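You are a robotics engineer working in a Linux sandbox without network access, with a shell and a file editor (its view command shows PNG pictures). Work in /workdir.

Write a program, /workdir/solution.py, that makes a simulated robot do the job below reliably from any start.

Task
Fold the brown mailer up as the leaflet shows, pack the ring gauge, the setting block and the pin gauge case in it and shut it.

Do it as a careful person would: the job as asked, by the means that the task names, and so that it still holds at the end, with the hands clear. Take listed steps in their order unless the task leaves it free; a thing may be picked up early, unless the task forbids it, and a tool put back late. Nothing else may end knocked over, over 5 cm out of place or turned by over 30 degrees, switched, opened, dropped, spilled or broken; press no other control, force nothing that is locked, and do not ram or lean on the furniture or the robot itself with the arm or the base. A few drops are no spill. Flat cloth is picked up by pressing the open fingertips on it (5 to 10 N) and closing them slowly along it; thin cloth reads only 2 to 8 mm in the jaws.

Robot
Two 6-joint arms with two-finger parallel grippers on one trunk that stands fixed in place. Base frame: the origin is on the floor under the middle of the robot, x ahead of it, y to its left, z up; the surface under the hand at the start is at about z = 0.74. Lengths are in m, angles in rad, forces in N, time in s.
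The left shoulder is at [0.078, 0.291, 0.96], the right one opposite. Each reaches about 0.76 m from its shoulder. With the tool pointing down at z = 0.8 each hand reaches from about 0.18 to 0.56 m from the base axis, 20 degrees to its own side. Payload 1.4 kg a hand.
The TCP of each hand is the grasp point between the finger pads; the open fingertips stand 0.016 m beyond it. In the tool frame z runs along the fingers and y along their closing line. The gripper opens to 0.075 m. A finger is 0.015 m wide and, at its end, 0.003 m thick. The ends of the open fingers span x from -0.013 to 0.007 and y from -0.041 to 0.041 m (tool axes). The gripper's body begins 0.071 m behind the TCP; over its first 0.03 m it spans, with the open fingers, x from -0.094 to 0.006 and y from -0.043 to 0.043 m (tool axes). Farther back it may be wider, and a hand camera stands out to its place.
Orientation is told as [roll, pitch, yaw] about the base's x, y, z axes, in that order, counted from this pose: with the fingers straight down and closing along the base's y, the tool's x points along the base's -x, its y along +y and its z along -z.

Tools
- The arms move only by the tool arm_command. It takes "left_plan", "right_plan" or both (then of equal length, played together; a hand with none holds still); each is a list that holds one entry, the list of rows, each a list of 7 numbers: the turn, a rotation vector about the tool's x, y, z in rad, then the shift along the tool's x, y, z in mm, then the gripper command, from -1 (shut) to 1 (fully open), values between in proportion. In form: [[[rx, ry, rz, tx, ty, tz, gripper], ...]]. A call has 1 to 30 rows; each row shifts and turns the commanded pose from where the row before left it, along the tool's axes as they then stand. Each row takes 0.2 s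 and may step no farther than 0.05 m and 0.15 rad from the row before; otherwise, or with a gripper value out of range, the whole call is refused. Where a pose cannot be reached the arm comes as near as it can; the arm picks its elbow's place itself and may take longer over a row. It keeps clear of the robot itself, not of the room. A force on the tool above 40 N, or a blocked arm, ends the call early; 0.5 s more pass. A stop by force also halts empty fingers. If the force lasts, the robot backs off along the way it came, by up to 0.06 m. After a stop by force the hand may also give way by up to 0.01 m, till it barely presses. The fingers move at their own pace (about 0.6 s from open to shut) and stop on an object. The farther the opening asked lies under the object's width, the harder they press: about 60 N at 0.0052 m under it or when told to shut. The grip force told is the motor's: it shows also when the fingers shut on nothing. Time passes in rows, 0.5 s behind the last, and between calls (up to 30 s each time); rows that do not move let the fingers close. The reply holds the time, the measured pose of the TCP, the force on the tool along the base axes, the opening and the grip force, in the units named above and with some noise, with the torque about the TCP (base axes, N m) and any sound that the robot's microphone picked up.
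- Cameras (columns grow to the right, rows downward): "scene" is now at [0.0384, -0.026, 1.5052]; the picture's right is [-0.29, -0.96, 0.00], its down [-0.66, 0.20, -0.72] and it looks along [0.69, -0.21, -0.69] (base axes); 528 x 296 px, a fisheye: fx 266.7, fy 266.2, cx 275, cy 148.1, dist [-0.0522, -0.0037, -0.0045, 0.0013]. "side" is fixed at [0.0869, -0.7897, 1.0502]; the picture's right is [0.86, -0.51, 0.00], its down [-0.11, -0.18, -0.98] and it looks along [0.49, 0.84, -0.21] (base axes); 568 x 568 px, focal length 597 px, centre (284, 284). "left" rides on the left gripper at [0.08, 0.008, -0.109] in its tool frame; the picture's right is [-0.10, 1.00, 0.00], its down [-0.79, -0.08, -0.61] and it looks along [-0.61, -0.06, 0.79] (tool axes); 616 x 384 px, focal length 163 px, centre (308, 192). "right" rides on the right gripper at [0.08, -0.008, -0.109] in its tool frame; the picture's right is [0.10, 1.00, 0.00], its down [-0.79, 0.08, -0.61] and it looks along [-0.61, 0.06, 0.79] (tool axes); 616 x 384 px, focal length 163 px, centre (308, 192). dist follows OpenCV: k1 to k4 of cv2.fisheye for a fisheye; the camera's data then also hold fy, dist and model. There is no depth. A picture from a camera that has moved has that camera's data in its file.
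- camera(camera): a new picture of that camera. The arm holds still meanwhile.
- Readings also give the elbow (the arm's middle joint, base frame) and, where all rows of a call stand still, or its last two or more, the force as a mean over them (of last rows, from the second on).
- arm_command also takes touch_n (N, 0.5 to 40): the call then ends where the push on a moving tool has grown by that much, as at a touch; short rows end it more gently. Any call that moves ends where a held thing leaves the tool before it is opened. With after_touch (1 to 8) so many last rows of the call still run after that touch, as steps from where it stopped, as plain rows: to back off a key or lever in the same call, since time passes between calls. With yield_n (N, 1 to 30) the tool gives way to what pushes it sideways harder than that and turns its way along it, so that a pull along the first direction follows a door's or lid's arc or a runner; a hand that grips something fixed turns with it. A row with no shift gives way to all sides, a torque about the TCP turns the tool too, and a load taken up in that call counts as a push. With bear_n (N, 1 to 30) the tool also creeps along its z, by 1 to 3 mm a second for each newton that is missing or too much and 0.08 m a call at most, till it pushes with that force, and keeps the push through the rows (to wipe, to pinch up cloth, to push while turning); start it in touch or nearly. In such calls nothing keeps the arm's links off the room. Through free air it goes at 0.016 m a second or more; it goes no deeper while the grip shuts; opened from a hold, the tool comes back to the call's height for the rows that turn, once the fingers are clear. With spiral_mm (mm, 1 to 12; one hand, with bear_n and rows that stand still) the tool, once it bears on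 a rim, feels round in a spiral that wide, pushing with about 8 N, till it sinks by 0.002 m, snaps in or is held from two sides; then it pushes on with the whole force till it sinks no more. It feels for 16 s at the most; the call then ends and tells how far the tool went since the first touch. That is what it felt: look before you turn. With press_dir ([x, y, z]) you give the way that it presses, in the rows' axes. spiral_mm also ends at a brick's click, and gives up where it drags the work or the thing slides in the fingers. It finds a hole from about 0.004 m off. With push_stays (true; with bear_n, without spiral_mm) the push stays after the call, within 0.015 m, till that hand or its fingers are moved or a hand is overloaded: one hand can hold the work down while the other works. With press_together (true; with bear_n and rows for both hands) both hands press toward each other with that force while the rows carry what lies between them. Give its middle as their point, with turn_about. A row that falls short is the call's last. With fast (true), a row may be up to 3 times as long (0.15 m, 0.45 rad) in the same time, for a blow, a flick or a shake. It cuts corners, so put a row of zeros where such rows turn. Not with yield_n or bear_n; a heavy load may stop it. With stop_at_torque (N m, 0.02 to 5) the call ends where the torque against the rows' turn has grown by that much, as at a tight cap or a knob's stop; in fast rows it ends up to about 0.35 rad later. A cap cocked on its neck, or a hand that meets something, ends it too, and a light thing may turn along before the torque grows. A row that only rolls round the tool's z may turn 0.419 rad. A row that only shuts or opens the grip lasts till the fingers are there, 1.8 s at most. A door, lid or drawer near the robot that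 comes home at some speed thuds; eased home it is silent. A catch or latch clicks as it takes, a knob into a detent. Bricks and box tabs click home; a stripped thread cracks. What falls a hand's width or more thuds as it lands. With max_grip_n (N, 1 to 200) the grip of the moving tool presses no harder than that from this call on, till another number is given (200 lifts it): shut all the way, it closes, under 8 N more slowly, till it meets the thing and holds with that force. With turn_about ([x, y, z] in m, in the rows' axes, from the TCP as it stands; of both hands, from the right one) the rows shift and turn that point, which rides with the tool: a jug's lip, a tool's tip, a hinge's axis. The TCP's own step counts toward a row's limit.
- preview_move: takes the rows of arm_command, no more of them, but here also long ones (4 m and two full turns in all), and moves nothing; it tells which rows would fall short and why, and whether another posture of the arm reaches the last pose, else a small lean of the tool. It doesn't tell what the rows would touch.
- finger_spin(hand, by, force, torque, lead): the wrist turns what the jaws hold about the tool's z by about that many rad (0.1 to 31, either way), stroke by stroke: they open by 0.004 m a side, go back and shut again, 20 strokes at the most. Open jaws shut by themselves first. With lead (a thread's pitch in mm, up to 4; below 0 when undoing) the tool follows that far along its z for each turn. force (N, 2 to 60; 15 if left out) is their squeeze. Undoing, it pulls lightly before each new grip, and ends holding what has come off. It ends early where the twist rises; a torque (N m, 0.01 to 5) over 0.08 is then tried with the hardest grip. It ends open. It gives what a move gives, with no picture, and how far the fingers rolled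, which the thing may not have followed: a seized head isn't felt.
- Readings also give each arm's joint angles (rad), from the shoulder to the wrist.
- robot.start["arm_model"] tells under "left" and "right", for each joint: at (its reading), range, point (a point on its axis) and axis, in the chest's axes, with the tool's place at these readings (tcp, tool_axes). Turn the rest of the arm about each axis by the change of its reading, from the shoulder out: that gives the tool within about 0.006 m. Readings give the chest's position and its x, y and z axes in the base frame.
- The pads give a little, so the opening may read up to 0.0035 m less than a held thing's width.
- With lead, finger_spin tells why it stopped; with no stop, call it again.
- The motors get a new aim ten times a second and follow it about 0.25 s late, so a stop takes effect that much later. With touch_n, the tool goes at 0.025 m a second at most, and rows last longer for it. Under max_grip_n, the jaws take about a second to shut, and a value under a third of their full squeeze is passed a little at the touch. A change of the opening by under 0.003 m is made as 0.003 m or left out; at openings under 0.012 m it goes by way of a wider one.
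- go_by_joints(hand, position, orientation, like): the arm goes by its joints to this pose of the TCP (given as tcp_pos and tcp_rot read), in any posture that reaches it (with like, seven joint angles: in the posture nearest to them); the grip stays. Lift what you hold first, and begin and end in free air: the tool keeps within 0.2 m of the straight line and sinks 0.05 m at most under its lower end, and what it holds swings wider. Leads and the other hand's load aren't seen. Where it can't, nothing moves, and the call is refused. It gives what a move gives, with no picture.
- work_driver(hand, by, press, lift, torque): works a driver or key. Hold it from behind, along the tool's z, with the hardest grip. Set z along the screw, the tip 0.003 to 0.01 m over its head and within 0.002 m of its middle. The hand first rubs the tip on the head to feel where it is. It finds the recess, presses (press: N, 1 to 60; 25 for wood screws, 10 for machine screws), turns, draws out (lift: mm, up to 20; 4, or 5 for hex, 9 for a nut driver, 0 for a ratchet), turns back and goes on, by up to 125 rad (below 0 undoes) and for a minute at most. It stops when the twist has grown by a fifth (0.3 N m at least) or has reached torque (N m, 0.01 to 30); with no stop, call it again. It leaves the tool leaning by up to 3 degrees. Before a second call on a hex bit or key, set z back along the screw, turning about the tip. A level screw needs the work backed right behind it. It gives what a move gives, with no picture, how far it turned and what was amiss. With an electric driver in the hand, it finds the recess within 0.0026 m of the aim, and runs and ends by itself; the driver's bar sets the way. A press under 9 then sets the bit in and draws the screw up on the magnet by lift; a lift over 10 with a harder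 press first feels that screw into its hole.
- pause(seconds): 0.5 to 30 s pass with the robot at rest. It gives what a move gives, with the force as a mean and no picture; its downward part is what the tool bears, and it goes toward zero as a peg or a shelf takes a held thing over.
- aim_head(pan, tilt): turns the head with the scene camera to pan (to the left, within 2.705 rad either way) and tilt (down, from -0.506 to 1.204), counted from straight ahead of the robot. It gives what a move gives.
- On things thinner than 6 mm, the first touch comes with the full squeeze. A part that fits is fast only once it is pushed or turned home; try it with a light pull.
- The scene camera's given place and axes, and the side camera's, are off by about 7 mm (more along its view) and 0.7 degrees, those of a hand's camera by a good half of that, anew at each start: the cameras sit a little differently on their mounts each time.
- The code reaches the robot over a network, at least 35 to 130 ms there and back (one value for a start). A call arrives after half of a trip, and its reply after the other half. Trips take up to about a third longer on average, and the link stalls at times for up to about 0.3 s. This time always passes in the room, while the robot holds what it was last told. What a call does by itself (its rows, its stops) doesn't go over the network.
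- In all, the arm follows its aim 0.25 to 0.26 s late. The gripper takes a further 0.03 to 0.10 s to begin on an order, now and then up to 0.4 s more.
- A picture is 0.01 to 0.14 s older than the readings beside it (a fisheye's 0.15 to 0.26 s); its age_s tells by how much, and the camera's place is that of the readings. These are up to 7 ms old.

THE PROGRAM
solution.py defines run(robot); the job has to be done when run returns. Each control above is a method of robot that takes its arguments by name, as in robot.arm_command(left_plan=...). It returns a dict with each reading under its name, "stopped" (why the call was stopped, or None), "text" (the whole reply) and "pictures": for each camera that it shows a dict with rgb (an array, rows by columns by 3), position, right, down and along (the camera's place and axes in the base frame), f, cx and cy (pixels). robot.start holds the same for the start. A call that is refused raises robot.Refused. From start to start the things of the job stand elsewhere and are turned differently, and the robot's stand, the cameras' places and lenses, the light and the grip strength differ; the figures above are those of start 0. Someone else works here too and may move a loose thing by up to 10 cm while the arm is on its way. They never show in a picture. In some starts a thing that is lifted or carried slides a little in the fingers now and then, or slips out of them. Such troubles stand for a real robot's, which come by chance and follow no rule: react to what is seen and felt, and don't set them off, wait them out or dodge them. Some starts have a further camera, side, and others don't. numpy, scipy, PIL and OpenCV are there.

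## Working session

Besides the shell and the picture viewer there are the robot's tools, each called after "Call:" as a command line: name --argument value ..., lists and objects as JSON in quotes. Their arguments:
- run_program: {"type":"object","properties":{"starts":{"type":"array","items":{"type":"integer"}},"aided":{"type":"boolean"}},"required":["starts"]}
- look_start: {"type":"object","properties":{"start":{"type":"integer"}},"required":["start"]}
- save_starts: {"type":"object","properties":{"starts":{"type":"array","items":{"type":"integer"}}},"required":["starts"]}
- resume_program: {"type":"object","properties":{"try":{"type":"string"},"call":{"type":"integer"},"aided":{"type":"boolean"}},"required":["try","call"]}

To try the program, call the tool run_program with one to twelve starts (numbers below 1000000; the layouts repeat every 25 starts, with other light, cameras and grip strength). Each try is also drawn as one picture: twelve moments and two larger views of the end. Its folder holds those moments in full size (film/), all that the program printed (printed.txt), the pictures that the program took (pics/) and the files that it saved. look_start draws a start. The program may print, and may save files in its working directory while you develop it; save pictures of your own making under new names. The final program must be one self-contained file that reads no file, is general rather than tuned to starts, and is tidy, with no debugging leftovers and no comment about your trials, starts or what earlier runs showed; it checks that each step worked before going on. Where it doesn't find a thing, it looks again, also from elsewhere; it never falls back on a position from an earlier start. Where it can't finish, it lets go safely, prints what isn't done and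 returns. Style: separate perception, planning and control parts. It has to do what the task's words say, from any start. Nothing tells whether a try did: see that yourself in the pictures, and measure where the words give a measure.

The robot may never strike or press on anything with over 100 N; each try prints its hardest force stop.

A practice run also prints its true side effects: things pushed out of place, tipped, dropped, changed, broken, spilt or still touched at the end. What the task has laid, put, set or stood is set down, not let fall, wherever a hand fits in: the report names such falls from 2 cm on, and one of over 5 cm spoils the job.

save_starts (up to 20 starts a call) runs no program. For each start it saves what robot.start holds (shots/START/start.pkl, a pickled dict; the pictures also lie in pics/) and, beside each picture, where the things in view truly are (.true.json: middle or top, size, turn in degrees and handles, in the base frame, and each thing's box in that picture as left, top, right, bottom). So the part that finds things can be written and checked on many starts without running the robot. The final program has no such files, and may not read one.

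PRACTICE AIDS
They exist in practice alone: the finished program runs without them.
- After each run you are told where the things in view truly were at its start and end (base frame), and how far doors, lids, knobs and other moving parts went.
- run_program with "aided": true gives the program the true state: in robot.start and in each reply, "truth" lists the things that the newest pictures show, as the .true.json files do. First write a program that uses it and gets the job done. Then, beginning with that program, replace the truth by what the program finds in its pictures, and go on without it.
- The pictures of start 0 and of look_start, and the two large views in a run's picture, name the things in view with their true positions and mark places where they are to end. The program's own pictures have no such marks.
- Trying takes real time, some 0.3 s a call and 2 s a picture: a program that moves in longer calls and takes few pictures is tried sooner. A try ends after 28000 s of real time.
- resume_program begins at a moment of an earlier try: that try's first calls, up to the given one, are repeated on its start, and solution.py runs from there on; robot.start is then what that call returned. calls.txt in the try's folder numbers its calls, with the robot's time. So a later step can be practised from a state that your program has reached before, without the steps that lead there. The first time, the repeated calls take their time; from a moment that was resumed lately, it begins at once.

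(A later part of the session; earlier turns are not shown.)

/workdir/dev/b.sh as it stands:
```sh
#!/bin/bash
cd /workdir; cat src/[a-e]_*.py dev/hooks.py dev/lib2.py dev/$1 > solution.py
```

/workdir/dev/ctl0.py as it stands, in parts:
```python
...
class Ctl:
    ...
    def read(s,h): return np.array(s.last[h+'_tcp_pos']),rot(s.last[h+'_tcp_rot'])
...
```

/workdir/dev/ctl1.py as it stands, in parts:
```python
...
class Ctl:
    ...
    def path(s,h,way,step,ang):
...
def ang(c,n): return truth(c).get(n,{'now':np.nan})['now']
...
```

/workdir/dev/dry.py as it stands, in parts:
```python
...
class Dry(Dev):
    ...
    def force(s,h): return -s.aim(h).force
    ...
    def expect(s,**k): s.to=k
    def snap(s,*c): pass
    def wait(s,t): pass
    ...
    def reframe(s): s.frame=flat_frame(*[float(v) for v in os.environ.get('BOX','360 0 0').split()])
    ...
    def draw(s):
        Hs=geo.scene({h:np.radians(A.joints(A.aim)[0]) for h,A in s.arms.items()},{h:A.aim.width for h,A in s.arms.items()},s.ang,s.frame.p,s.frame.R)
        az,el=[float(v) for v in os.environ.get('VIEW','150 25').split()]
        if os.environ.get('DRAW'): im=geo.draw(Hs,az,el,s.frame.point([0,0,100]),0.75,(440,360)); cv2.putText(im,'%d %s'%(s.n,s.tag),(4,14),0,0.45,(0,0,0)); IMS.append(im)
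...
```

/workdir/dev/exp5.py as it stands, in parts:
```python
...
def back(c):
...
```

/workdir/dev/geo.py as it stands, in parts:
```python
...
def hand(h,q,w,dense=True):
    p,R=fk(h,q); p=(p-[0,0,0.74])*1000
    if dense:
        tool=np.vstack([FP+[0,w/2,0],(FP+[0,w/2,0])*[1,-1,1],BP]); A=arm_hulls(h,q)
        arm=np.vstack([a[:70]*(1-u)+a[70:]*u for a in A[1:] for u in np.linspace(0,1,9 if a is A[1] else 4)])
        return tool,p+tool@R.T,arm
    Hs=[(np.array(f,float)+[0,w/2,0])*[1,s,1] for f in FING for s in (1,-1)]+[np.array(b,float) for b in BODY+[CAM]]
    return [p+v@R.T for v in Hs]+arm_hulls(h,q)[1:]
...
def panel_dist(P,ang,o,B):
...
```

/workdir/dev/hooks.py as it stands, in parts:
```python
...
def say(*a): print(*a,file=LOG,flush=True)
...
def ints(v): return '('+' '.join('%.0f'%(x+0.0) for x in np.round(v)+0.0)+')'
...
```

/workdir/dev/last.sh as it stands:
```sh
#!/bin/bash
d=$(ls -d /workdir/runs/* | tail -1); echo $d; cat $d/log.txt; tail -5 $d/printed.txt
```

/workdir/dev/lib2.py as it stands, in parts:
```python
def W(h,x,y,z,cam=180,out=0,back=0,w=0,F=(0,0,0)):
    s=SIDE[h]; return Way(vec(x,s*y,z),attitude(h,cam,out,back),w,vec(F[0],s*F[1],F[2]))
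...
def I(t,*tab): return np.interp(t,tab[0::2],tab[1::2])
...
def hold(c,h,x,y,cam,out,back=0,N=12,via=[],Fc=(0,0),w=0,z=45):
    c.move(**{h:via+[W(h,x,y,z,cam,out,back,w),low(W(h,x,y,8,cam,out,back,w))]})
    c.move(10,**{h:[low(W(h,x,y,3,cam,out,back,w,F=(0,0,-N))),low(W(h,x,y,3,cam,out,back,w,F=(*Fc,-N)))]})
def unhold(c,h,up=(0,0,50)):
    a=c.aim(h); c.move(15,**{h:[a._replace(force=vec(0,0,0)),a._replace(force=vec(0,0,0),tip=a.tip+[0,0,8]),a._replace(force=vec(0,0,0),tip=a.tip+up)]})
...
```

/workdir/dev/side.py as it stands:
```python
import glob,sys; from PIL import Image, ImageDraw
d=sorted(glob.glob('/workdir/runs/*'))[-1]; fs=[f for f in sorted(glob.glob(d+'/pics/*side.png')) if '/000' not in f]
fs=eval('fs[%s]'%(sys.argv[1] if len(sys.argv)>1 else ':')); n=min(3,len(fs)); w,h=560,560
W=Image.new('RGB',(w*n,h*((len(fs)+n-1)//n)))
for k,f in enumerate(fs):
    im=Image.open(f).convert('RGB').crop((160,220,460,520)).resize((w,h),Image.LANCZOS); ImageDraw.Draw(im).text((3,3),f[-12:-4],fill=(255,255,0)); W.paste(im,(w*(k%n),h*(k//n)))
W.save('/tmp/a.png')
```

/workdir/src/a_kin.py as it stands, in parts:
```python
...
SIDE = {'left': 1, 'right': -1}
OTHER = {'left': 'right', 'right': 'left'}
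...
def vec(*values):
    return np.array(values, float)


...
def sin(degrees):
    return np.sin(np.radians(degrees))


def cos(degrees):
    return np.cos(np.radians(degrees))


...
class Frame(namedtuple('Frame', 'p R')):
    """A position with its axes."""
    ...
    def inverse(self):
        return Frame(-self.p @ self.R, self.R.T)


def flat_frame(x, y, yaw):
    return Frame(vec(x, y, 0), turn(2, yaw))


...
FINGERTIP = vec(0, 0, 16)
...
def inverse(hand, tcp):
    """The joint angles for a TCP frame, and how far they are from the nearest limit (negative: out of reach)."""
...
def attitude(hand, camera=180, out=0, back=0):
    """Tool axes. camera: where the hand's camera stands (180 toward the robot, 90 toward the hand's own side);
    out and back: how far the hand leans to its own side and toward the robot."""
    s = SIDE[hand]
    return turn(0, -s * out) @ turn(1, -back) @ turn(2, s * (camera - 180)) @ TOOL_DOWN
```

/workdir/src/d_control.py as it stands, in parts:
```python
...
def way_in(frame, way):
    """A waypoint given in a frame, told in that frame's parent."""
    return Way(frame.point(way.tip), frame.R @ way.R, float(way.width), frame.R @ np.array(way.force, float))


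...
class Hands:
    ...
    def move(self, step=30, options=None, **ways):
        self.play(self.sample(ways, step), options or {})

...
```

```bash
cd /workdir/dev; ./last.sh | cut -c1-160; python3 side.py
```

```text
/workdir/runs/042_start2
        box (371 5 -1) z1 t0 F=69 Lfe=-1 Rfe=-1 Rbe=1 Rt=-1 Ri=1 Rw=1
restored /workdir/runs/035_start2/states.pkl 24
#25 60s front | l (4 20 46) err(-4 1 -1) F(-6 2 3) w49.1
        box (371 5 -1) z1 t0 F=136 Lfe=-2 Rfe=-2 Rbe=1 Rt=-1 Ri=1
#26 62s front | l (14 20 31) err(-6 3 1) F(-9 1 19) w49.5
        box (371 5 -1) z0 t0 F=145 Lfe=-16 Rfe=-16 Rbe=1 Rt=-1 Ri=1
#27 66s front | l (-72 20 60) err(0 1 0) F(3 -3 -1) w40.1
        box (371 5 -1) z1 t0 F=82 Lfe=-6 Rfe=-6 Rbe=1 Rt=-1 Ri=1 Rw=1
#28 68s front | l (-100 150 130) err(-2 1 1) F(0 -1 -1) w70.6
#29 71s front | r (0 -188 67) err(1 2 2) F(0 0 -3) w70.0
        box (372 6 -1) z1 t0 F=82 Lfe=-6 Rfe=-6 Rbe=1 Rw=1
#39 98s back | l (200 185 30) err(-1 0 -1) F(-6 -2 1) w0.0
        box (372 6 -1) z1 t0 F=82 Rbe=1 Rw=1 Lw=18
#40 102s back | r (0 10 12) err(-3 -1 -2) F(0 0 1) w0.0
        box (372 6 -1) z1 t0 F=82 Lfe=-6 Rfe=-6 Rbe=1 Lw=18
#41 104s back | r (0 10 7) err(-6 -6 -4) F(-1 -1 21) w0.0
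        box (372 6 -1) z0 t0 F=82 Lfe=-6 Rfe=-6 Rbe=1 Lw=18
#42 106s back | l (200 122 7) err(0 8 -5) F(6 3 -3) w0.0
        box (372 6 -1) z0 t0 F=82 Lfe=-6 Rfe=-6 Rbe=1 Lw=29
#43 109s back | l (196 70 35) err(5 18 -10) F(1 4 -4) w0.0
        box (374 4 -3) z0 t0 F=82 B=9 Lfe=-6 Rfe=-6 Rbe=1 Lid=2 Lw=50
#44 112s back | l (152 70 104) err(7 15 -7) F(4 3 -2) w0.0
        box (375 4 -4) z0 t0 F=82 B=46 Lfe=-6 Rfe=-6 Rbe=1 Lid=6 Lw=39
#45 117s back | l (53 70 136) err(23 6 -7) F(11 -1 0) w0.0
   !! None ['the right forearm leant on something, up to 4 N']
        box (374 4 -3) z0 t0 F=82 B=91 Lfe=-6 Rfe=-6 Rbe=1 Lid=-2 Rw=1 Lw=24 T=-3
#46 120s back | l (176 70 78) err(4 1 6) F(-5 -1 2) w0.0
        box (374 4 -3) z0 t0 F=82 B=48 Lfe=-6 Rfe=-6 Rbe=1 Lid=2 Lw=25 T=-1
#47 122s back | r (0 10 57) err(1 -1 0) F(0 0 -2) w0.0
        box (371 3 -2) z1 t0 F=82 B=47 Lfe=-6 Rfe=-6 Rbe=1 Lid=2 Rw=1 Lw=25 T=-1
#48 125s back | r (-10 -188 12) err(-4 0 -2) F(0 0 1) w70.2
        box (371 2 -2) z1 t0 F=82 B=46 Rfe=-6 Rbe=1 Lid=2 Rw=1 Lw=25 T=-1
#49 127s back | r (-10 -188 7) err(-9 -4 -4) F(-2 -2 20) w70.0
#50 134s back | l (-5 30 152) err(0 1 -3) F(3 0 1) w0.0
        box (369 3 -2) z1 t0 F=82 B=114 Lfe=-6 Rfe=-6 Rbe=-1 Rt=-1 Ri=1 Lid=5 Rw=-1 Lw=24 T=-1
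#51 135s back | l (-31 30 138) err(-2 0 -1) F(4 1 -1) w0.0
        box (369 3 -2) z1 t0 F=82 B=125 Lfe=-6 Rfe=-6 Rbe=-1 Rt=-1 Ri=1 Lid=5 Rw=-1 Lw=24 T=-1
#52 140s back | l (24 20 44) err(-16 0 9) F(0 -1 8) w0.0
        box (369 3 -2) z0 t0 F=82 B=139 Lfe=-6 Rfe=-6 Rbe=-6 Ri=1 Lbe=-6 Lid=2 Rw=-1 Lw=24
#53 143s back | l (14 20 34) err(-22 -1 6) F(10 -1 21) w0.0
        box (369 3 -2) z0 t0 F=79 B=148 Lfe=-6 Rfe=-6 Rbe=-24 Ri=1 Lbe=-24 Rw=-1 Lw=19
#54 pic side
        box (369 3 -2) z0 t0 F=78 B=148 Lfe=-6 Rfe=-6 Rbe=-25 Ri=1 Lbe=-25 Rw=-1 Lw=19
#55 145s back | l (21 20 41) err(-18 0 4) F(-2 1 6) w0.0
        box (369 3 -2) z0 t0 F=77 B=147 Lfe=-6 Rfe=-6 Rbe=-27 Ri=1 Lbe=-27 Rw=-1 Lw=18
#56 148s back | l (-36 20 122) err(-7 1 -3) F(2 -2 0) w0.0
        box (368 3 -1) z1 t0 F=77 B=134 Lfe=-6 Rfe=-6 Rbe=-12 Rt=-1 Ri=1 Lbe=-12 Lid=2 Rw=-1 Lw=18
#57 155s back | l (110 260 150) err(0 1 1) F(-2 -1 -2) w0.0
        box (368 3 -1) z1 t0 F=77 B=84 Rfe=-6 Rbe=-12 Rt=-1 Ri=1 Lbe=-12 Rw=-1 Lw=18
#58 157s back | r (-40 -188 47) err(-4 -1 0) F(2 -2 -2) w70.2
        box (368 4 -2) z0 t0 F=77 B=83 Rfe=-6 Rbe=-12 Lbe=-12 Rw=-1 Lw=18
#59 pic side
```

```bash
cd /workdir/dev; cat > exp6.py <<'EOF'
def ear(c,K,end,top=135,d=42,h=30):
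    rest=80 if end<0 else 84; name=K[0].upper()+('fe' if end<0 else 'be'); wall='F' if end<0 else 'B'
    def P(ph,Ft=0,d=d,th=None,off=0):
        th=rest+4 if th is None else th
        e=vec(end*cos(th),0,sin(th)); n=vec(-end*sin(th),0,cos(th)); u=vec(0,1,0); t=-sin(ph)*u+cos(ph)*n
        p=vec(end*61.5,100,1.4)+h*e+d*(cos(ph)*u+sin(ph)*n)-(6+off)*t
        if end<0: return W(K,*p,I(ph,0,120,90,160),I(ph,0,46,150,40),I(ph,0,3,90,0,150,-12),0,t*Ft)
        return W(K,*p,180,I(ph,0,54,90,50,150,42),I(ph,0,0,90,15,150,28),0,t*Ft)
    a=P(0,th=rest,off=28,d=100); c.move(**{K:[a._replace(tip=a.tip+[0,0,40]),a]}); c.move(15,**{K:[P(0,th=rest,off=28)]}); c.draw()
    for t0,t1 in [(0,45),(45,90),(90,112.5),(112.5,top)]:
        c.expect(**{name:t1}); c.move(7,**{K:[P(t,2.2) for t in np.arange(t0+(7.5 if t0 else 0),t1+1,7.5)]}); c.draw()
    c.expect(**{name:72}); c.move(15,**{K:[P(t,0) for t in np.arange(top-10,49,-15)]+[P(45,th=rest,d=90)]})
def flap(c,K,top=100):
    c.tag='flap'; k=K[0].upper(); L=150.7; w=45; gap,Fz,Fr,Ft=8,3,7,1.2
    def P(th,r=L,Fz=0,Fr=0,Ft=0,dz=0,deep=0):
        ln=I(th,0,14,45,28,90,20); e=vec(0,cos(th),sin(th)); n=vec(0,-sin(th),cos(th)); bk=I(th,0,0,60,10)
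        p=vec(0,103.3,dz)+r*e+vec(0,-cos(ln),sin(ln))*w/2-vec(0,sin(ln),cos(ln))*deep
        return W(K,*p,180,ln,bk,w,n*Ft-e*Fr-vec(0,0,Fz))
    c.move(**{K:[P(0,L+gap,dz=60),P(0,L+gap,dz=8)]})
    c.move(5,**{K:[P(0,L+gap),P(0,L+gap,Fz)]+[P(0,L+gap*(1-k),Fz,Fr*k) for k in np.linspace(0,1,6)[1:]]+[P(0,L,Fz,Fr)]*2+[P(0,L,Fz/2,Fr)]*3}); c.draw()
    c.expect(**{k+'o':30}); c.move(10,**{K:[P(0,L,0,Fr)]+[P(t,L,0,I(t,2,Fr,10,4),I(t,0,0,14,Ft)) for t in np.arange(2,31,2)]})
    for t0,t1 in [(30,60),(60,top)]:
        c.expect(**{k+'o':t1,k+'fe':max(66,t1),k+'be':max(60,t1)}); c.move(10,**{K:[P(t,L,0,I(t,30,4,55,2,70,0),I(t,30,Ft,70,2),deep=I(t,30,0,70,15)) for t in np.arange(t0+5,t1+1,5)]}); c.draw()
    c.snap('side')
    c.expect(**{k+'o':48,k+'fe':66,k+'be':60}); c.move(20,**{K:[P(t,deep=15) for t in (90,75,60,45,38)]+[P(38,L+10,dz=50)]})
def roll(c,K):
    c.tag='roll'; k=K[0].upper(); w=72
    def T(y,z,out,Fy=0,Fz=0,back=10,w=w):
        return W(K,0,y+cos(out)*w/2,z-sin(out)*w/2,180,out,back,w,(0,Fy,Fz))
    def A(t): return T(103.3+128*cos(t)+7*sin(t),1.4+128*sin(t)-5*cos(t),15,-1.5*sin(t),1.5*cos(t))
    def B(p,r=54): return T(100-r*sin(p)+4*cos(p),76+r*cos(p)+2*sin(p),I(p,0,15,90,-10,150,-5),-3*cos(p),-3*sin(p),I(p,0,10,90,20))
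    c.move(**{K:[T(235,150,15),T(228,82,15)]}); c.draw()
    c.expect(**{k+'o':90,k+'fe':90,k+'be':90}); c.move(12,**{K:[A(t) for t in np.arange(40,91,10)]}); c.draw(); c.snap('side')
    for p0,p1 in [(0,30),(30,60),(60,90),(90,120)]:
        c.expect(**{k+'t':p1/2,k+'i':p1/2}); c.move(8,**{K:[B(p) for p in np.arange(p0+10,p1+1,10)]}); c.draw(); c.snap('side')
def experiment(c):
    c.reframe(); c.guard=25; c.tag='ear'
    K,H='right','left'
    if os.environ.get('DRY'): c.ang.update(F=77,B=83,Lw=18,Rbe=-12,Lbe=-12); c.move(left=[W(H,110,260,150,180,45,12)],right=[W(K,-40,188,47,90,40,0,70)])
    c.move(right=[W(K,-40,260,70,130,40)],left=[W(H,-10,220,150,120,35)]); hold(c,H,-5,25,90,33,5,N=16,via=[W(H,-5,25,130,90,33,5)])
    ear(c,K,-1); c.snap('side'); ear(c,K,1); c.snap('side'); flap(c,K)
    unhold(c,H,(0,0,10)); c.reframe(); hold(c,H,-5,55,90,33,5,N=16,z=20); roll(c,K)
EOF
./b.sh exp6.py; BOX="368 4 -2" python3 dry.py | tail -n +3
```

```text
7 ear [11]: Rfe r -1@2(-27 -6 -12)
8 ear [6]: Rfe r 2@0(-16 7 -12); Rw r 4@5(-92 -15 -55)
9 ear [3]: Rw r -1@1(-94 -14 -77)
10 ear [3]: Lid r 3@2(-92 -12 -55); Rw r -1@2(-94 -12 -71)
11 ear [12]: Lid r 6@0(-92 0 -55); Rw r -1@0(-88 -23 -64)
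15 ear [6]: Rw r 1@5(-80 43 -71)
16 ear [3]: Rw r -1@2(-94 43 -74)
17 ear [3]: Rw r -1@2(-88 4 -64)
18 ear [10]: Rw r -1@0(-94 31 -71)
29 roll [12]: Ri r 7@11(5 44 -12)
30 roll [6]: Ri r 5@1(5 44 -12)
```

```bash
cd /workdir/dev; python3 - <<'EOF'
s=open('exp6.py').read()
s=s.replace("I(ph,0,120,90,160),I(ph,0,46,150,40),I(ph,0,3,90,0,150,-12)","I(ph,0,100,90,100),I(ph,0,46,90,50,150,46),I(ph,0,6,90,0,150,-6)")
s=s.replace("W(K,*p,180,I(ph,0,54,90,50,150,42),I(ph,0,0,90,15,150,28),0,t*Ft)","W(K,*p,I(ph,15,170,90,110,150,100),I(ph,0,56,90,50,150,46),I(ph,0,0,90,18,150,24),0,t*Ft)")
s=s.replace("top=135","top=150")
open('exp6.py','w').write(s)
EOF
./b.sh exp6.py; BOX="368 4 -2" DRAW=1 VIEW="230 25" python3 dry.py | tail -n +3
```

```text
14 ear [15]: Rbe r 2@5(5 8 -12); Rw r -0@14(-77 21 -52)
15 ear [12]: Rw r -1@0(-85 21 -52)
16 ear [3]: Rfe r 4@2(0 18 -42)
17 ear [5]: Rfe r -1@1(7 20 -48)
18 ear [16]: Rfe r -0@1(4 20 -48); Rw r -1@10(-89 9 -53)
29 roll [12]: Ri r 7@11(5 44 -12)
30 roll [6]: Ri r 5@1(5 44 -12)
```

View /tmp/a.png

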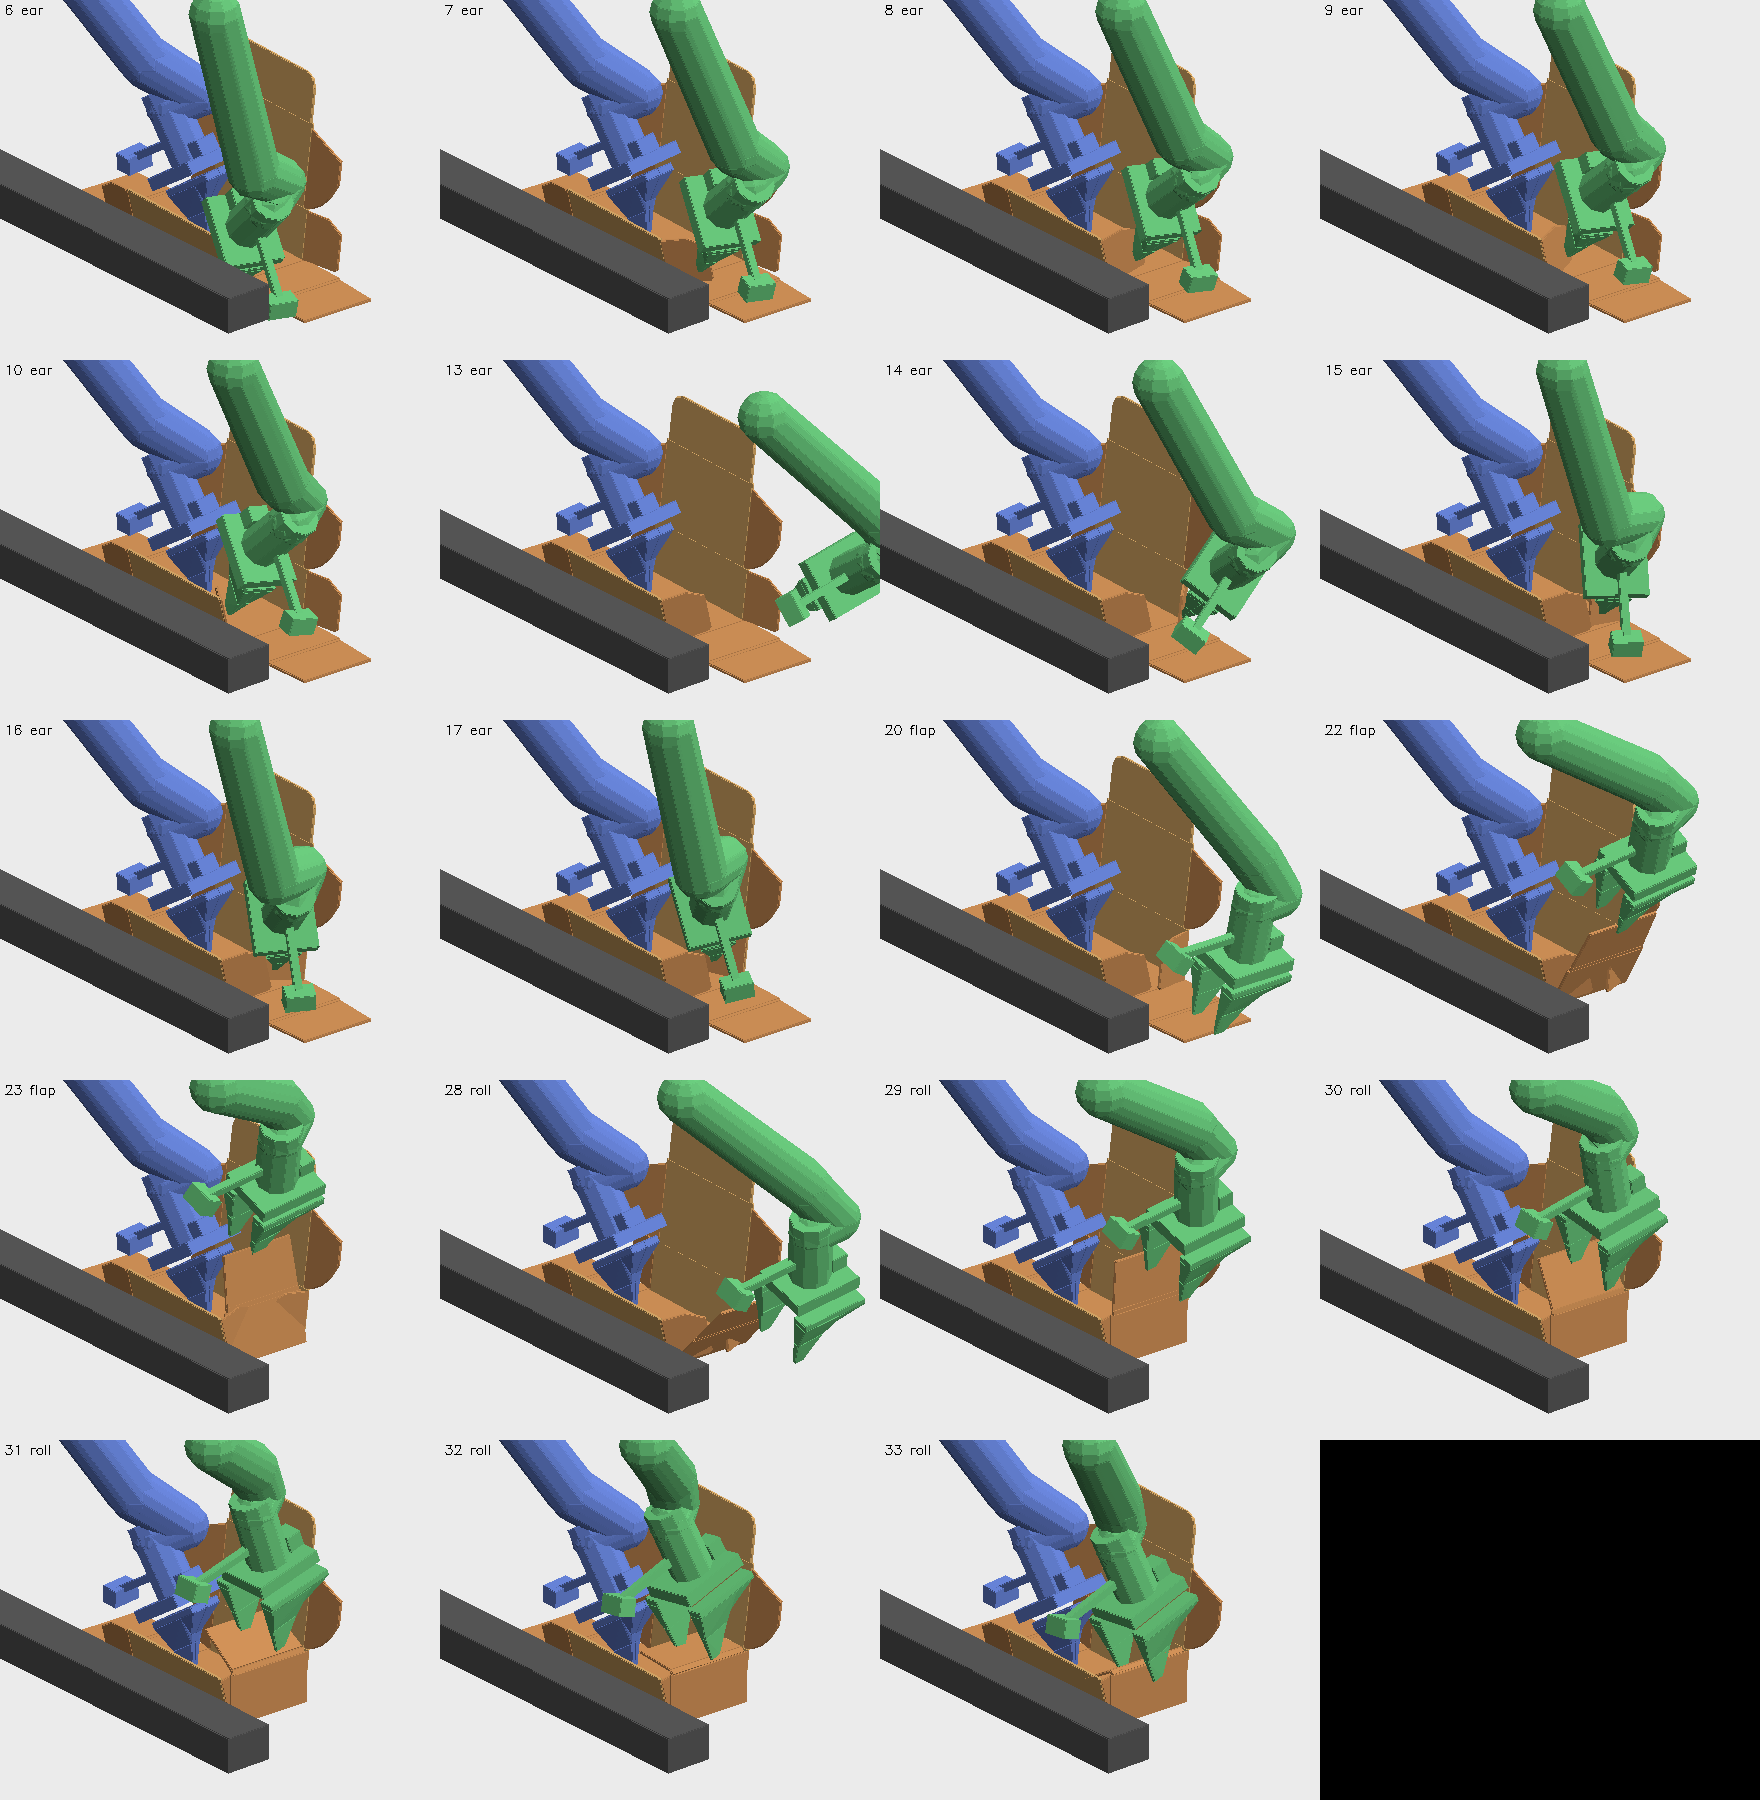

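```bash
cd /workdir/dev; cat > opt.py <<'EOF'
"""Development-only: best hand attitudes along a path of fingertip points."""
import os,sys,itertools; os.environ['DRY']='1'
import geo; from scipy.spatial import cKDTree
exec(open('/workdir/src/a_kin.py').read()); exec(open('/workdir/src/d_control.py').read()); exec(open('/workdir/dev/hooks.py').read()); exec(open('/workdir/dev/lib2.py').read())
BOX=flat_frame(370,0,0)
def body(h,way,sub=1):
    w=way_in(BOX,way); q,m=inverse(h,Frame(w.tip-w.R@FINGERTIP,w.R)); t,P,A=geo.hand(h,np.radians(q),way.width); return t[::sub],P[::sub],A[::sub],m
def clear(h,way,ang,touch=(),other=None,near=-12,detail=False):
    w=way_in(BOX,way); m=inverse(h,Frame(w.tip-w.R@FINGERTIP,w.R))[1]
    if m<4 and not detail: return -20,'ik'
    t,P,A,m=body(h,way,3); far=np.r_[t[:,2]<near,np.ones(len(A),bool)]; Q=np.vstack([P,A]); out={'ik':m*2-4}
    out['table']=Q[far][:,2].min()+4; out['beam']=(np.hypot(np.maximum(Q[:,0]-160,0),np.maximum(np.abs(Q[:,2]-130)-25,0))+1e3*(Q[:,2]>200)).min()-20
    for n,(d,j) in geo.panel_dist(Q[far],ang,BOX.p,BOX.R).items(): out[n]=d+(12 if n in touch else 0)
    if other is not None: out['hands']=other.query(Q,distance_upper_bound=50)[0].min()-6
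    k=min(out,key=out.get); return (out[k],k) if not detail else {k:round(v) for k,v in out.items() if v<20}
def search(h,stations,grid,touch=(),other=None,want=18,smooth=0.002,near=-12):
    """stations: (label, function of (cam,out,back) -> Way, angles)"""
    G=list(itertools.product(*grid)); Rs=Rotation.from_matrix([attitude(h,*g) for g in G]); qs=Rs.as_quat()
    D=np.degrees(2*np.arccos(np.clip(np.abs(qs@qs.T),0,1)))
    if other is not None: other=cKDTree(np.vstack(body(OTHER[h],other)[1:3]))
    tot=None; back=[]; res=[]
    for lab,f,ang in stations:
        r=[clear(h,f(*g),ang,touch,other,near) for g in G]; res.append(r); cost=np.maximum(want-np.array([x[0] for x in r]),0)**2/20
        if tot is None: tot=cost
        else: M=tot[:,None]+smooth*D**2; back.append(M.argmin(0)); tot=M.min(0)+cost
    k=tot.argmin(); path=[k]
    for b in back[::-1]: k=b[k]; path.append(k)
    for (lab,f,ang),k,r in zip(stations,path[::-1],res): print(lab,tuple(int(v) for v in G[k]),clear(h,f(*G[k]),ang,touch,other,near,True))
EOF
cat > /tmp/s1.py <<'EOF'
import sys; sys.path.insert(0,'/workdir/dev')
from opt import *
K=sys.argv[1]; end=int(sys.argv[2]); name=K[0].upper()+('fe' if end<0 else 'be'); d,h=42,28
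def P(ph,off=0):
    th=84; e=vec(end*cos(th),0,sin(th)); n=vec(-end*sin(th),0,cos(th)); u=vec(0,1,0); t=-sin(ph)*u+cos(ph)*n
    p=vec(end*61.5,100,1.4)+h*e+d*(cos(ph)*u+sin(ph)*n)-(6+off)*t
    return lambda *a:W(K,*p,*a)
base=dict(F=80,B=84,Lw=24)
if end<0: base[K[0].upper()+'be']=72
st=[('app',P(0,26),{**base,name:-12})]+[(ph,P(ph),{**base,name:ph}) for ph in (0,20,40,60,80,100,125,150)]
search(K,st,[range(75,200,15),range(30,67,6),range(-14,43,8)],[name],W(OTHER[K],-5,25,7,90,33,5))
EOF
(python3 /tmp/s1.py right 1 > /tmp/o1 &  python3 /tmp/s1.py left 1 > /tmp/o2; wait); cat /tmp/o1 /tmp/o2;  (python3 /tmp/s1.py right -1 > /tmp/o1 &  python3 /tmp/s1.py left -1 > /tmp/o2; wait); cat /tmp/o1 /tmp/o2
```

```text
app (195, 60, 18) {'Rbe': 16}
0 (195, 66, 26) {'Rbe': 17, 'Ri': 18}
20 (195, 66, 34) {'Rbe': 17, 'Ri': 17}
40 (195, 66, 34) {'Rbe': 19, 'Ri': 19}
60 (195, 60, 34) {}
80 (195, 54, 34) {}
100 (195, 54, 34) {}
125 (195, 54, 34) {}
150 (195, 48, 42) {'F': 17, 'Rfe': 15, 'Rw': 14}
app (195, 60, 18) {'Lbe': 16}
0 (195, 60, 26) {'Lbe': 18}
20 (195, 60, 26) {'Lbe': 18}
40 (195, 60, 26) {}
60 (195, 60, 26) {}
80 (195, 60, 26) {}
100 (195, 60, 26) {}
125 (195, 60, 26) {'Lw': 19}
150 (195, 60, 34) {'F': 17, 'B': 17, 'Lfe': 9, 'Lw': 11}
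app (75, 54, 2) {'Rfe': 20}
0 (75, 54, 2) {'Rfe': 14}
20 (75, 54, 10) {'Rfe': 17}
40 (75, 54, 10) {'Rfe': 18}
60 (75, 54, 2) {'Rfe': 19}
80 (75, 54, 2) {}
100 (75, 54, 2) {}
125 (75, 54, 2) {'Rfe': 20}
150 (75, 54, -6) {'F': 19, 'Rbe': 19}
app (75, 54, 2) {'Lfe': 20}
0 (75, 54, 2) {'Lfe': 14}
20 (75, 54, 10) {'Lfe': 16}
40 (75, 54, 2) {'Lfe': 19}
60 (75, 54, 2) {}
80 (75, 54, 2) {}
100 (75, 54, 2) {}
125 (75, 54, 2) {'Lfe': 18}
150 (75, 54, -6) {'F': 19, 'Lfe': 19, 'Lbe': 19}
```

```bash
cd /workdir/dev; python3 - <<'EOF'
s=open('exp6.py').read()
s=s.replace("I(ph,0,100,90,100),I(ph,0,46,90,50,150,46),I(ph,0,6,90,0,150,-6)","80,52,I(ph,0,6,90,2,150,-4)")
s=s.replace("I(ph,15,170,90,110,150,100),I(ph,0,56,90,50,150,46),I(ph,0,0,90,18,150,24)","192,I(ph,50,60,100,55),I(ph,0,20,40,30,150,34)")
s=s.replace("ear(c,K,-1); c.snap('side'); ear(c,K,1);","ear(c,K,1); c.snap('side'); ear(c,K,-1);")
s=s.replace("h=30","h=28").replace("a._replace(tip=a.tip+[0,0,40]),a]","a._replace(tip=a.tip+[0,SIDE[K]*25,25]),a]").replace("P(45,th=rest,d=90)","P(30,th=rest,d=100)")
open('exp6.py','w').write(s)
EOF
./b.sh exp6.py; BOX="368 4 -2" python3 dry.py | tail -n +3
```

```text
10 ear [5]: Rw r 5@4(-94 43 -71)
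12 ear [22]: beam-cmd r 27@21(-94 43 -88)
14 ear [11]: Rfe r 2@10(-23 -7 -12)
15 ear [6]: Rfe r 3@0(-27 -6 -12)
29 roll [12]: Ri r 7@11(5 44 -12)
30 roll [6]: Ri r 5@1(5 44 -12)
```

Call:
resume_program --try "042_start2" --call 58 --aided true

```text
start 2: the program ran to its end; ended at 236 s after 40 calls; force stops 0; side effects: mailer is still touched; picture: runs/043_start2/film.png
truly, at the start (base frame, m): brown mailer middle [0.389, 0.031, 0.741], turned -88.0 degrees; ring gauge middle [0.727, 0.368, 0.748], turned -105.0 degrees; brown mailer inside top [0.393, 0.031, 0.743], turned -88.0 degrees; setting block middle [0.535, 0.274, 0.748], turned 149.0 degrees; pin gauge case middle [0.511, -0.377, 0.748], turned -105.0 degrees; brown mailer right front ear middle [0.297, -0.1, 0.741], turned to -0.0 degrees (shut 90.0, open 0.0); brown mailer front wall middle [0.292, 0.027, 0.741], turned to 0.0 degrees (shut 90.0, open 0.0); brown mailer right outer wall middle [0.394, -0.109, 0.741], turned to -0.0 degrees (shut 90.0, open 0.0); brown mailer right wall top middle [0.396, -0.149, 0.741], turned to 0.0 degrees (shut 90.0, open 0.0); brown mailer right inner wall middle [0.397, -0.188, 0.741], turned to 0.0 degrees (shut 90.0, open 0.0); brown mailer right back ear middle [0.491, -0.093, 0.741], turned to 0.0 degrees (shut 90.0, open 0.0); brown mailer left front ear middle [0.288, 0.155, 0.741], turned to -0.0 degrees (shut 90.0, open 0.0); brown mailer back wall middle [0.488, 0.034, 0.741], turned to -0.0 degrees (shut 90.0, open 0.0); brown mailer left inner wall middle [0.382, 0.25, 0.741], turned to 0.0 degrees (shut 90.0, open 0.0); brown mailer left outer wall middle [0.385, 0.171, 0.741], turned to 0.0 degrees (shut 90.0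, open 0.0); brown mailer left wall top middle [0.383, 0.211, 0.741], turned to 0.0 degrees (shut 90.0, open 0.0)
truly, at the end (base frame, m): brown mailer middle [0.38, 0.003, 0.741], turned -85.0 degrees; ring gauge middle [0.727, 0.368, 0.748], turned -105.0 degrees; brown mailer inside top [0.384, 0.003, 0.743], turned -85.0 degrees; pin gauge case middle [0.511, -0.377, 0.748], turned -105.0 degrees; brown mailer right front ear middle [0.32, -0.129, 0.776], turned to 10.8 degrees (shut 90.0, open 0.0); brown mailer right back ear middle [0.44, -0.101, 0.784], turned to 70.7 degrees (shut 90.0, open 0.0); brown mailer left outer wall middle [0.368, 0.143, 0.741], turned to 0.0 degrees (shut 90.0, open 0.0); brown mailer right outer wall middle [0.391, -0.136, 0.742], turned to 0.0 degrees (shut 90.0, open 0.0); brown mailer left front ear middle [0.292, 0.124, 0.773], turned to -5.4 degrees (shut 90.0, open 0.0); brown mailer front wall middle [0.305, -0.003, 0.775], turned to 67.3 degrees (shut 90.0, open 0.0); brown mailer right wall top middle [0.395, -0.176, 0.742], turned to 7.7 degrees (shut 90.0, open 0.0); brown mailer left back ear middle [0.449, 0.136, 0.772], turned to -11.0 degrees (shut 90.0, open 0.0); brown mailer back wall middle [0.455, 0.009, 0.775], turned to 67.4 degrees (shut 90.0, open 0.0); brown mailer left wall top middle [0.365, 0.182, 0.742], turned to 0.3 degrees (shut 90.0, open 0.0); brown mailer right inner wall middle [0.398, -0.215, 0.746], turned to -1.6 degrees (shut 90.0, open 0.0); brown mailer right lid wing middle [0.502, -0.107, 0.864], turned to -1.0 degrees (shut 90.0, open 0.0)
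truly, parts that move: brown mailer right front ear turns from 90 (shut) to 0 (open) degrees: -0 at the start, -15.8 to 25 on the way, 10.8 at the end; brown mailer front wall turns from 90 (shut) to 0 (open) degrees: 0 at the start, 0 to 144.7 on the way, 67.3 at the end; brown mailer right outer wall turns from 90 (shut) to 0 (open) degrees: -0 at the start, -0.7 to 0.1 on the way, 0 at the end; brown mailer right wall top turns from 90 (shut) to 0 (open) degrees: 0 at the start, -0.7 to 7.7 on the way, 7.7 at the end; brown mailer right inner wall turns from 90 (shut) to 0 (open) degrees: 0 at the start, -1.7 to 0.8 on the way, -1.6 at the end; brown mailer right back ear turns from 90 (shut) to 0 (open) degrees: 0 at the start, -27.4 to 141.3 on the way, 70.7 at the end; brown mailer left front ear turns from 90 (shut) to 0 (open) degrees: -0 at the start, -15.8 to -0 on the way, -5.4 at the end; brown mailer back wall turns from 90 (shut) to 0 (open) degrees: -0 at the start, -0 to 148.2 on the way, 67.4 at the end
```

```bash
cd /workdir/dev; ./last.sh | cut -c1-160; python3 side.py 2:
```

```text
/workdir/runs/043_start2
        box (368 4 -2) z0 t0 F=77 B=83 Lbe=-12 Lw=18 Rfe=-6 Rbe=-12 Rw=-1
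restored /workdir/runs/042_start2/states.pkl 58
#59 160s ear | r (-40 -260 70) err(0 0 1) F(-3 2 0) w0.0 | l (-10 220 150) err(0 -1 0) F(3 1 0) w0.0
        box (368 4 -2) z0 t0 Lfe=-6 Rfe=-6 Rbe=-12 Lbe=-12 Lid=1 Rw=-1 Lw=18
#60 163s ear | l (-5 25 12) err(-3 0 -2) F(0 1 2) w0.0
        box (368 4 -2) z0 t0 F=77 B=83 Lfe=-6 Rfe=-6 Lbe=-12 Lid=1 Lw=18
#61 165s ear | l (-5 25 7) err(-6 4 -3) F(0 1 21) w0.0
#62 168s ear | r (98 -200 26) err(-3 0 -1) F(1 0 0) w0.0
        box (368 4 -2) z0 t0 F=77 B=83 Lfe=-6 Rbe=-12 Lbe=-12 Lid=1 Rw=-1 Lw=18
#63 170s ear | r (98 -142 26) err(-5 0 -3) F(1 -1 1) w0.0
        box (368 4 -2) z0 t0 F=77 B=83 Lfe=-5 Rbe=-12 Lbe=-12 Lid=1 Rw=-1 Lw=18
#64 173s ear | r (37 -134 30) err(-7 2 0) F(1 -1 2) w0.0
        box (368 4 -2) z0 t0 F=77 B=88 Lfe=-5 Rfe=-5 Rbe=53 Lbe=-12 Lid=1 Rw=-1
#65 174s ear | r (21 -106 31) err(-4 2 2) F(0 -1 -2) w0.0
        box (368 4 -2) z0 t0 F=77 B=84 Lfe=-5 Rfe=-5 Rbe=90 Lbe=-12 Lid=1 Rw=-1
#66 176s ear | r (21 -89 31) err(4 3 8) F(-1 -1 2) w0.0
        box (368 4 -2) z0 t0 F=77 B=78 Lfe=-5 Rfe=-5 Rbe=110 Lbe=-12 Lid=1 Rw=-1
#67 177s ear | r (36 -67 30) err(8 1 4) F(-3 -2 4) w0.0
        box (368 4 -2) z0 t0 F=77 B=67 Lfe=-5 Rfe=-5 Rbe=141 Lbe=-11 Lid=1 Rw=-1
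#68 180s ear | r (20 -190 34) err(3 -1 1) F(0 1 -2) w0.0
        box (368 4 -2) z0 t0 F=77 B=67 Lfe=-5 Rfe=-5 Rbe=71 Lbe=-11 Lid=1 Rw=-1
#69 pic side
#70 185s ear | r (-100 -200 23) err(-5 0 -2) F(0 -1 3) w0.0
        box (368 4 -2) z0 t0 F=77 B=67 Lfe=-5 Rfe=-5 Rbe=71 Lbe=-11 Lid=1 Lw=18
#71 186s ear | r (-100 -142 23) err(-7 -3 -3) F(0 -2 0) w0.0
#72 189s ear | r (-39 -134 32) err(-8 0 -3) F(-5 -3 2) w0.0
        box (368 4 -2) z0 t0 F=95 B=67 Lfe=-5 Rfe=24 Rbe=71 Lbe=-11 Lid=1 Lw=18
#73 191s ear | r (-23 -106 34) err(-33 -9 -14) F(-8 -6 4) w0.0
        box (368 4 -1) z0 t0 F=95 B=67 Lfe=-5 Rfe=25 Rbe=71 Lbe=-11 Lid=1 Lw=18
#74 192s ear | r (-24 -89 34) err(-35 -12 -14) F(-8 -7 2) w0.0
        box (371 5 0) z1 t0 F=96 B=67 Lfe=-5 Rfe=25 Rbe=71 Ro=-1 Rt=1 Lbe=-11 Lid=1 Lw=18
#75 194s ear | r (-38 -67 32) err(-34 -15 -12) F(-3 -6 2) w0.0
        box (371 5 0) z1 t0 F=95 B=67 Lfe=-5 Rfe=25 Rbe=71 Rt=1 Lbe=-11 Lid=1 Lw=18
#76 197s ear | r (-22 -190 37) err(4 0 2) F(1 -1 0) w0.0
        box (380 3 5) z0 t0 F=82 B=67 Lfe=-5 Rfe=11 Rbe=71 Rt=1 Lbe=-11 Lw=18
#77 pic side
#78 201s flap | r (0 -240 13) err(-2 -2 -2) F(0 0 2) w45.7
#79 205s flap | r (0 -232 5) err(-3 -1 -1) F(1 -8 4) w46.2
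        box (380 3 5) z0 t0 F=82 B=67 Lfe=-5 Rfe=11 Rbe=71 Lbe=-11 Lw=18
#80 208s flap | r (0 -213 84) err(-7 12 0) F(1 0 -1) w45.7
        box (380 3 5) z0 t0 F=67 B=67 Lfe=-5 Rfe=11 Rbe=71 Rt=8 Ri=-2 Lbe=-11 Lw=18
#81 211s flap | r (0 -154 130) err(2 9 4) F(1 -1 -1) w45.7
        box (380 3 5) z0 t0 F=67 B=67 Lfe=-5 Rfe=11 Rbe=71 Rt=8 Ri=-2 Lbe=-11 Rw=-1
#82 215s flap | r (0 -51 142) err(3 10 1) F(1 0 1) w45.7
        box (380 3 5) z0 t0 F=67 B=67 Lfe=-5 Rfe=11 Rbe=71 Lbe=-11 Rw=-1 Lw=18
#83 pic side
#84 219s flap | r (0 -210 159) err(2 0 2) F(4 0 -1) w45.7
        box (380 3 5) z0 t0 F=67 B=67 Lfe=-5 Rfe=11 Rbe=71 Ri=-2 Lbe=-11 Lw=18
#85 221s flap | l (-5 25 17) err(-5 5 -4) F(0 0 -2) w0.0
        box (380 3 5) z0 t0 F=67 B=67 Lfe=-5 Rfe=11 Rbe=71 Rt=8 Ri=-2 Lbe=-11 Lw=18
#86 222s flap | l (-5 55 12) err(0 1 -2) F(1 0 2) w0.0
#87 224s flap | l (-5 55 7) err(-5 6 -4) F(-1 1 22) w0.0
        box (380 3 5) z0 t0 F=67 B=67 Lfe=-5 Rfe=11 Rt=8 Ri=-2 Lbe=-11 Rw=-1 Lw=18
#88 226s roll | r (0 -263 73) err(-2 1 -3) F(1 -1 1) w71.7
        box (380 3 5) z0 t0 F=67 B=67 Lfe=-5 Rfe=11 Rt=8 Ri=-2 Lbe=-11 Lw=18
#89 229s roll | r (0 -145 120) err(0 8 6) F(-2 -1 0) w71.7
        box (380 3 5) z0 t0 F=67 B=67 Lfe=-5 Rfe=11 Rbe=71 Rt=8 Ri=-2 Lbe=-11 Rw=-1
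#90 pic side
#91 231s roll | r (0 -112 120) err(-3 12 -3) F(-1 -1 -1) w71.7
        box (380 3 5) z0 t0 F=67 B=67 Lfe=-5 Rfe=11 Rbe=71 Rt=8 Lbe=-11 Rw=-1
#92 pic side
#93 233s roll | r (0 -91 106) err(-3 7 -7) F(-5 -2 -1) w71.7
#94 pic side
#95 234s roll | r (0 -81 84) err(-3 0 -8) F(-1 -2 0) w71.7
#96 pic side
#97 236s roll | r (0 -87 55) err(-11 -14 -11) F(0 0 1) w71.7
        box (380 3 5) z0 t0 F=67 B=67 Lfe=-5 Rfe=11 Rbe=71 Rt=8 Ri=-2 Lbe=-11 Rw=-1
#98 pic side
```

```bash
cd /workdir/dev; cat > exp7.py <<'EOF'
def experiment(c):
    c.reframe(); c.guard=25; c.tag='front'; K='left'; out=5; y=20; c.quiet=True
    def P(th,r=73,Ft=0,w=40,deep=0,side=1):
        ln=I(th,0,14,45,24,90,15,136,10,160,0); e=vec(-cos(th),0,sin(th)); n=vec(sin(th),0,cos(th)); R=attitude(K,90,out,ln)
        a=R[:,1]*np.sign(R[0,1]); p=vec(-61.5,y,7*sin(out))+r*e+a*w/2*side+R[:,2]*deep
        return W(K,*p,90,out,ln,w,n*Ft)
    def S(t,Ft=0): return P(t,I(t,75,73,105,66),Ft,w=I(t,80,40,130,50),deep=I(t,75,13,105,0))
    def show(t): say('%-10s'%t,' '.join('%s=%.1f'%(k,c.ang[k]) for k in ('F','Lfe','Rfe','Lo','Ro') if k in c.ang),'F',ints(c.force(K)))
    def close(top,F=4):
        c.move(8,left=[S(t,I(t,65,0,136,4)) for t in np.arange(63,min(top,136)+1,8)])
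        if top>136: c.move(4,left=[S(top,F)]*4)
        show('closed'); c.move(6,left=[S(t,I(t,70,0,136,4)) for t in np.arange(min(top,134),59,-8)]); c.wait(1); show('  rest')
    def open_(to):
        c.move(4,left=[P(to,deep=13,side=-1)]*2); show('opened'); c.move(4,left=[S(55)]); c.wait(1); show('  rest')
    open_(62); close(100); close(135); close(142,9); open_(72); close(100); open_(62); close(100); close(135); close(152,24)
    open_(75); close(100); open_(65); close(100); open_(50); close(100); close(135); close(160,32)
EOF
./b.sh exp7.py
```

```text
(no output)
```

Call:
resume_program --try "035_start2" --call 24 --aided true

```text
start 2: the program ran to its end; ended at 208 s after 57 calls; force stops 0; side effects: mailer front is still touched; mailer right inner is still touched; picture: runs/044_start2/film.png
truly, at the start (base frame, m): brown mailer middle [0.389, 0.031, 0.741], turned -88.0 degrees; ring gauge middle [0.727, 0.368, 0.748], turned -105.0 degrees; brown mailer inside top [0.393, 0.031, 0.743], turned -88.0 degrees; setting block middle [0.535, 0.274, 0.748], turned 149.0 degrees; pin gauge case middle [0.511, -0.377, 0.748], turned -105.0 degrees; brown mailer right front ear middle [0.297, -0.1, 0.741], turned to -0.0 degrees (shut 90.0, open 0.0); brown mailer front wall middle [0.292, 0.027, 0.741], turned to 0.0 degrees (shut 90.0, open 0.0); brown mailer right outer wall middle [0.394, -0.109, 0.741], turned to -0.0 degrees (shut 90.0, open 0.0); brown mailer right wall top middle [0.396, -0.149, 0.741], turned to 0.0 degrees (shut 90.0, open 0.0); brown mailer right inner wall middle [0.397, -0.188, 0.741], turned to 0.0 degrees (shut 90.0, open 0.0); brown mailer right back ear middle [0.491, -0.093, 0.741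], turned to 0.0 degrees (shut 90.0, open 0.0); brown mailer left front ear middle [0.288, 0.155, 0.741], turned to -0.0 degrees (shut 90.0, open 0.0); brown mailer back wall middle [0.488, 0.034, 0.741], turned to -0.0 degrees (shut 90.0, open 0.0); brown mailer left inner wall middle [0.382, 0.25, 0.741], turned to 0.0 degrees (shut 90.0, open 0.0); brown mailer left outer wall middle [0.385, 0.171, 0.741], turned to 0.0 degrees (shut 90.0, open 0.0); brown mailer left wall top middle [0.383, 0.211, 0.741], turned to 0.0 degrees (shut 90.0, open 0.0)
truly, at the end (base frame, m): brown mailer middle [0.374, 0.006, 0.742], turned -91.0 degrees; ring gauge middle [0.727, 0.368, 0.748], turned -105.0 degrees; brown mailer inside top [0.378, 0.006, 0.743], turned -91.0 degrees; setting block middle [0.535, 0.274, 0.748], turned 149.0 degrees; brown mailer right inner wall middle [0.369, -0.213, 0.741], turned to 0.8 degrees (shut 90.0, open 0.0); brown mailer right wall top middle [0.37, -0.174, 0.741], turned to -0.7 degrees (shut 90.0, open 0.0); brown mailer front wall middle [0.311, 0.008, 0.778], turned to 87.4 degrees (shut 90.0, open 0.0); brown mailer right outer wall middle [0.371, -0.134, 0.742], turned to -0.0 degrees (shut 90.0, open 0.0); brown mailer right front ear middle [0.3, -0.119, 0.776], turned to -17.3 degrees (shut 90.0, open 0.0); brown mailer left front ear middle [0.306, 0.134, 0.776], turned to -17.3 degrees (shut 90.0, open 0.0); brown mailer right back ear middle [0.468, -0.124, 0.742], turned to 1.1 degrees (shut 90.0, open 0.0); brown mailer left outer wall middle [0.378, 0.146, 0.742], turned to 0.0 degrees (shut 90.0, open 0.0); brown mailer left wall top middle [0.379, 0.186, 0.742], turned to 0.0 degrees (shut 90.0, open 0.0); brown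 mailer back wall middle [0.473, 0.004, 0.741], turned to 0.0 degrees (shut 90.0, open 0.0); brown mailer left back ear middle [0.474, 0.131, 0.742], turned to 0.1 degrees (shut 90.0, open 0.0); brown mailer right lid wing middle [0.566, -0.118, 0.742], turned to 1.0 degrees (shut 90.0, open 0.0)
truly, parts that move: brown mailer right front ear turns from 90 (shut) to 0 (open) degrees: -0 at the start, -31.1 to -0 on the way, -17.3 at the end; brown mailer front wall turns from 90 (shut) to 0 (open) degrees: 0 at the start, 0 to 150.7 on the way, 87.4 at the end; brown mailer right outer wall turns from 90 (shut) to 0 (open) degrees: -0 at the start, -0.2 to -0 on the way, -0 at the end; brown mailer right wall top turns from 90 (shut) to 0 (open) degrees: 0 at the start, -0.7 to 0 on the way, -0.7 at the end; brown mailer right inner wall turns from 90 (shut) to 0 (open) degrees: 0 at the start, 0 to 0.9 on the way, 0.8 at the end; brown mailer right back ear turns from 90 (shut) to 0 (open) degrees: 0 at the start, 0 to 1.3 on the way, 1.1 at the end; brown mailer left front ear turns from 90 (shut) to 0 (open) degrees: -0 at the start, -31.1 to -0 on the way, -17.3 at the end; brown mailer back wall turns from 90 (shut) to 0 (open) degrees: -0 at the start, -0.2 to -0 on the way, 0 at the end
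```

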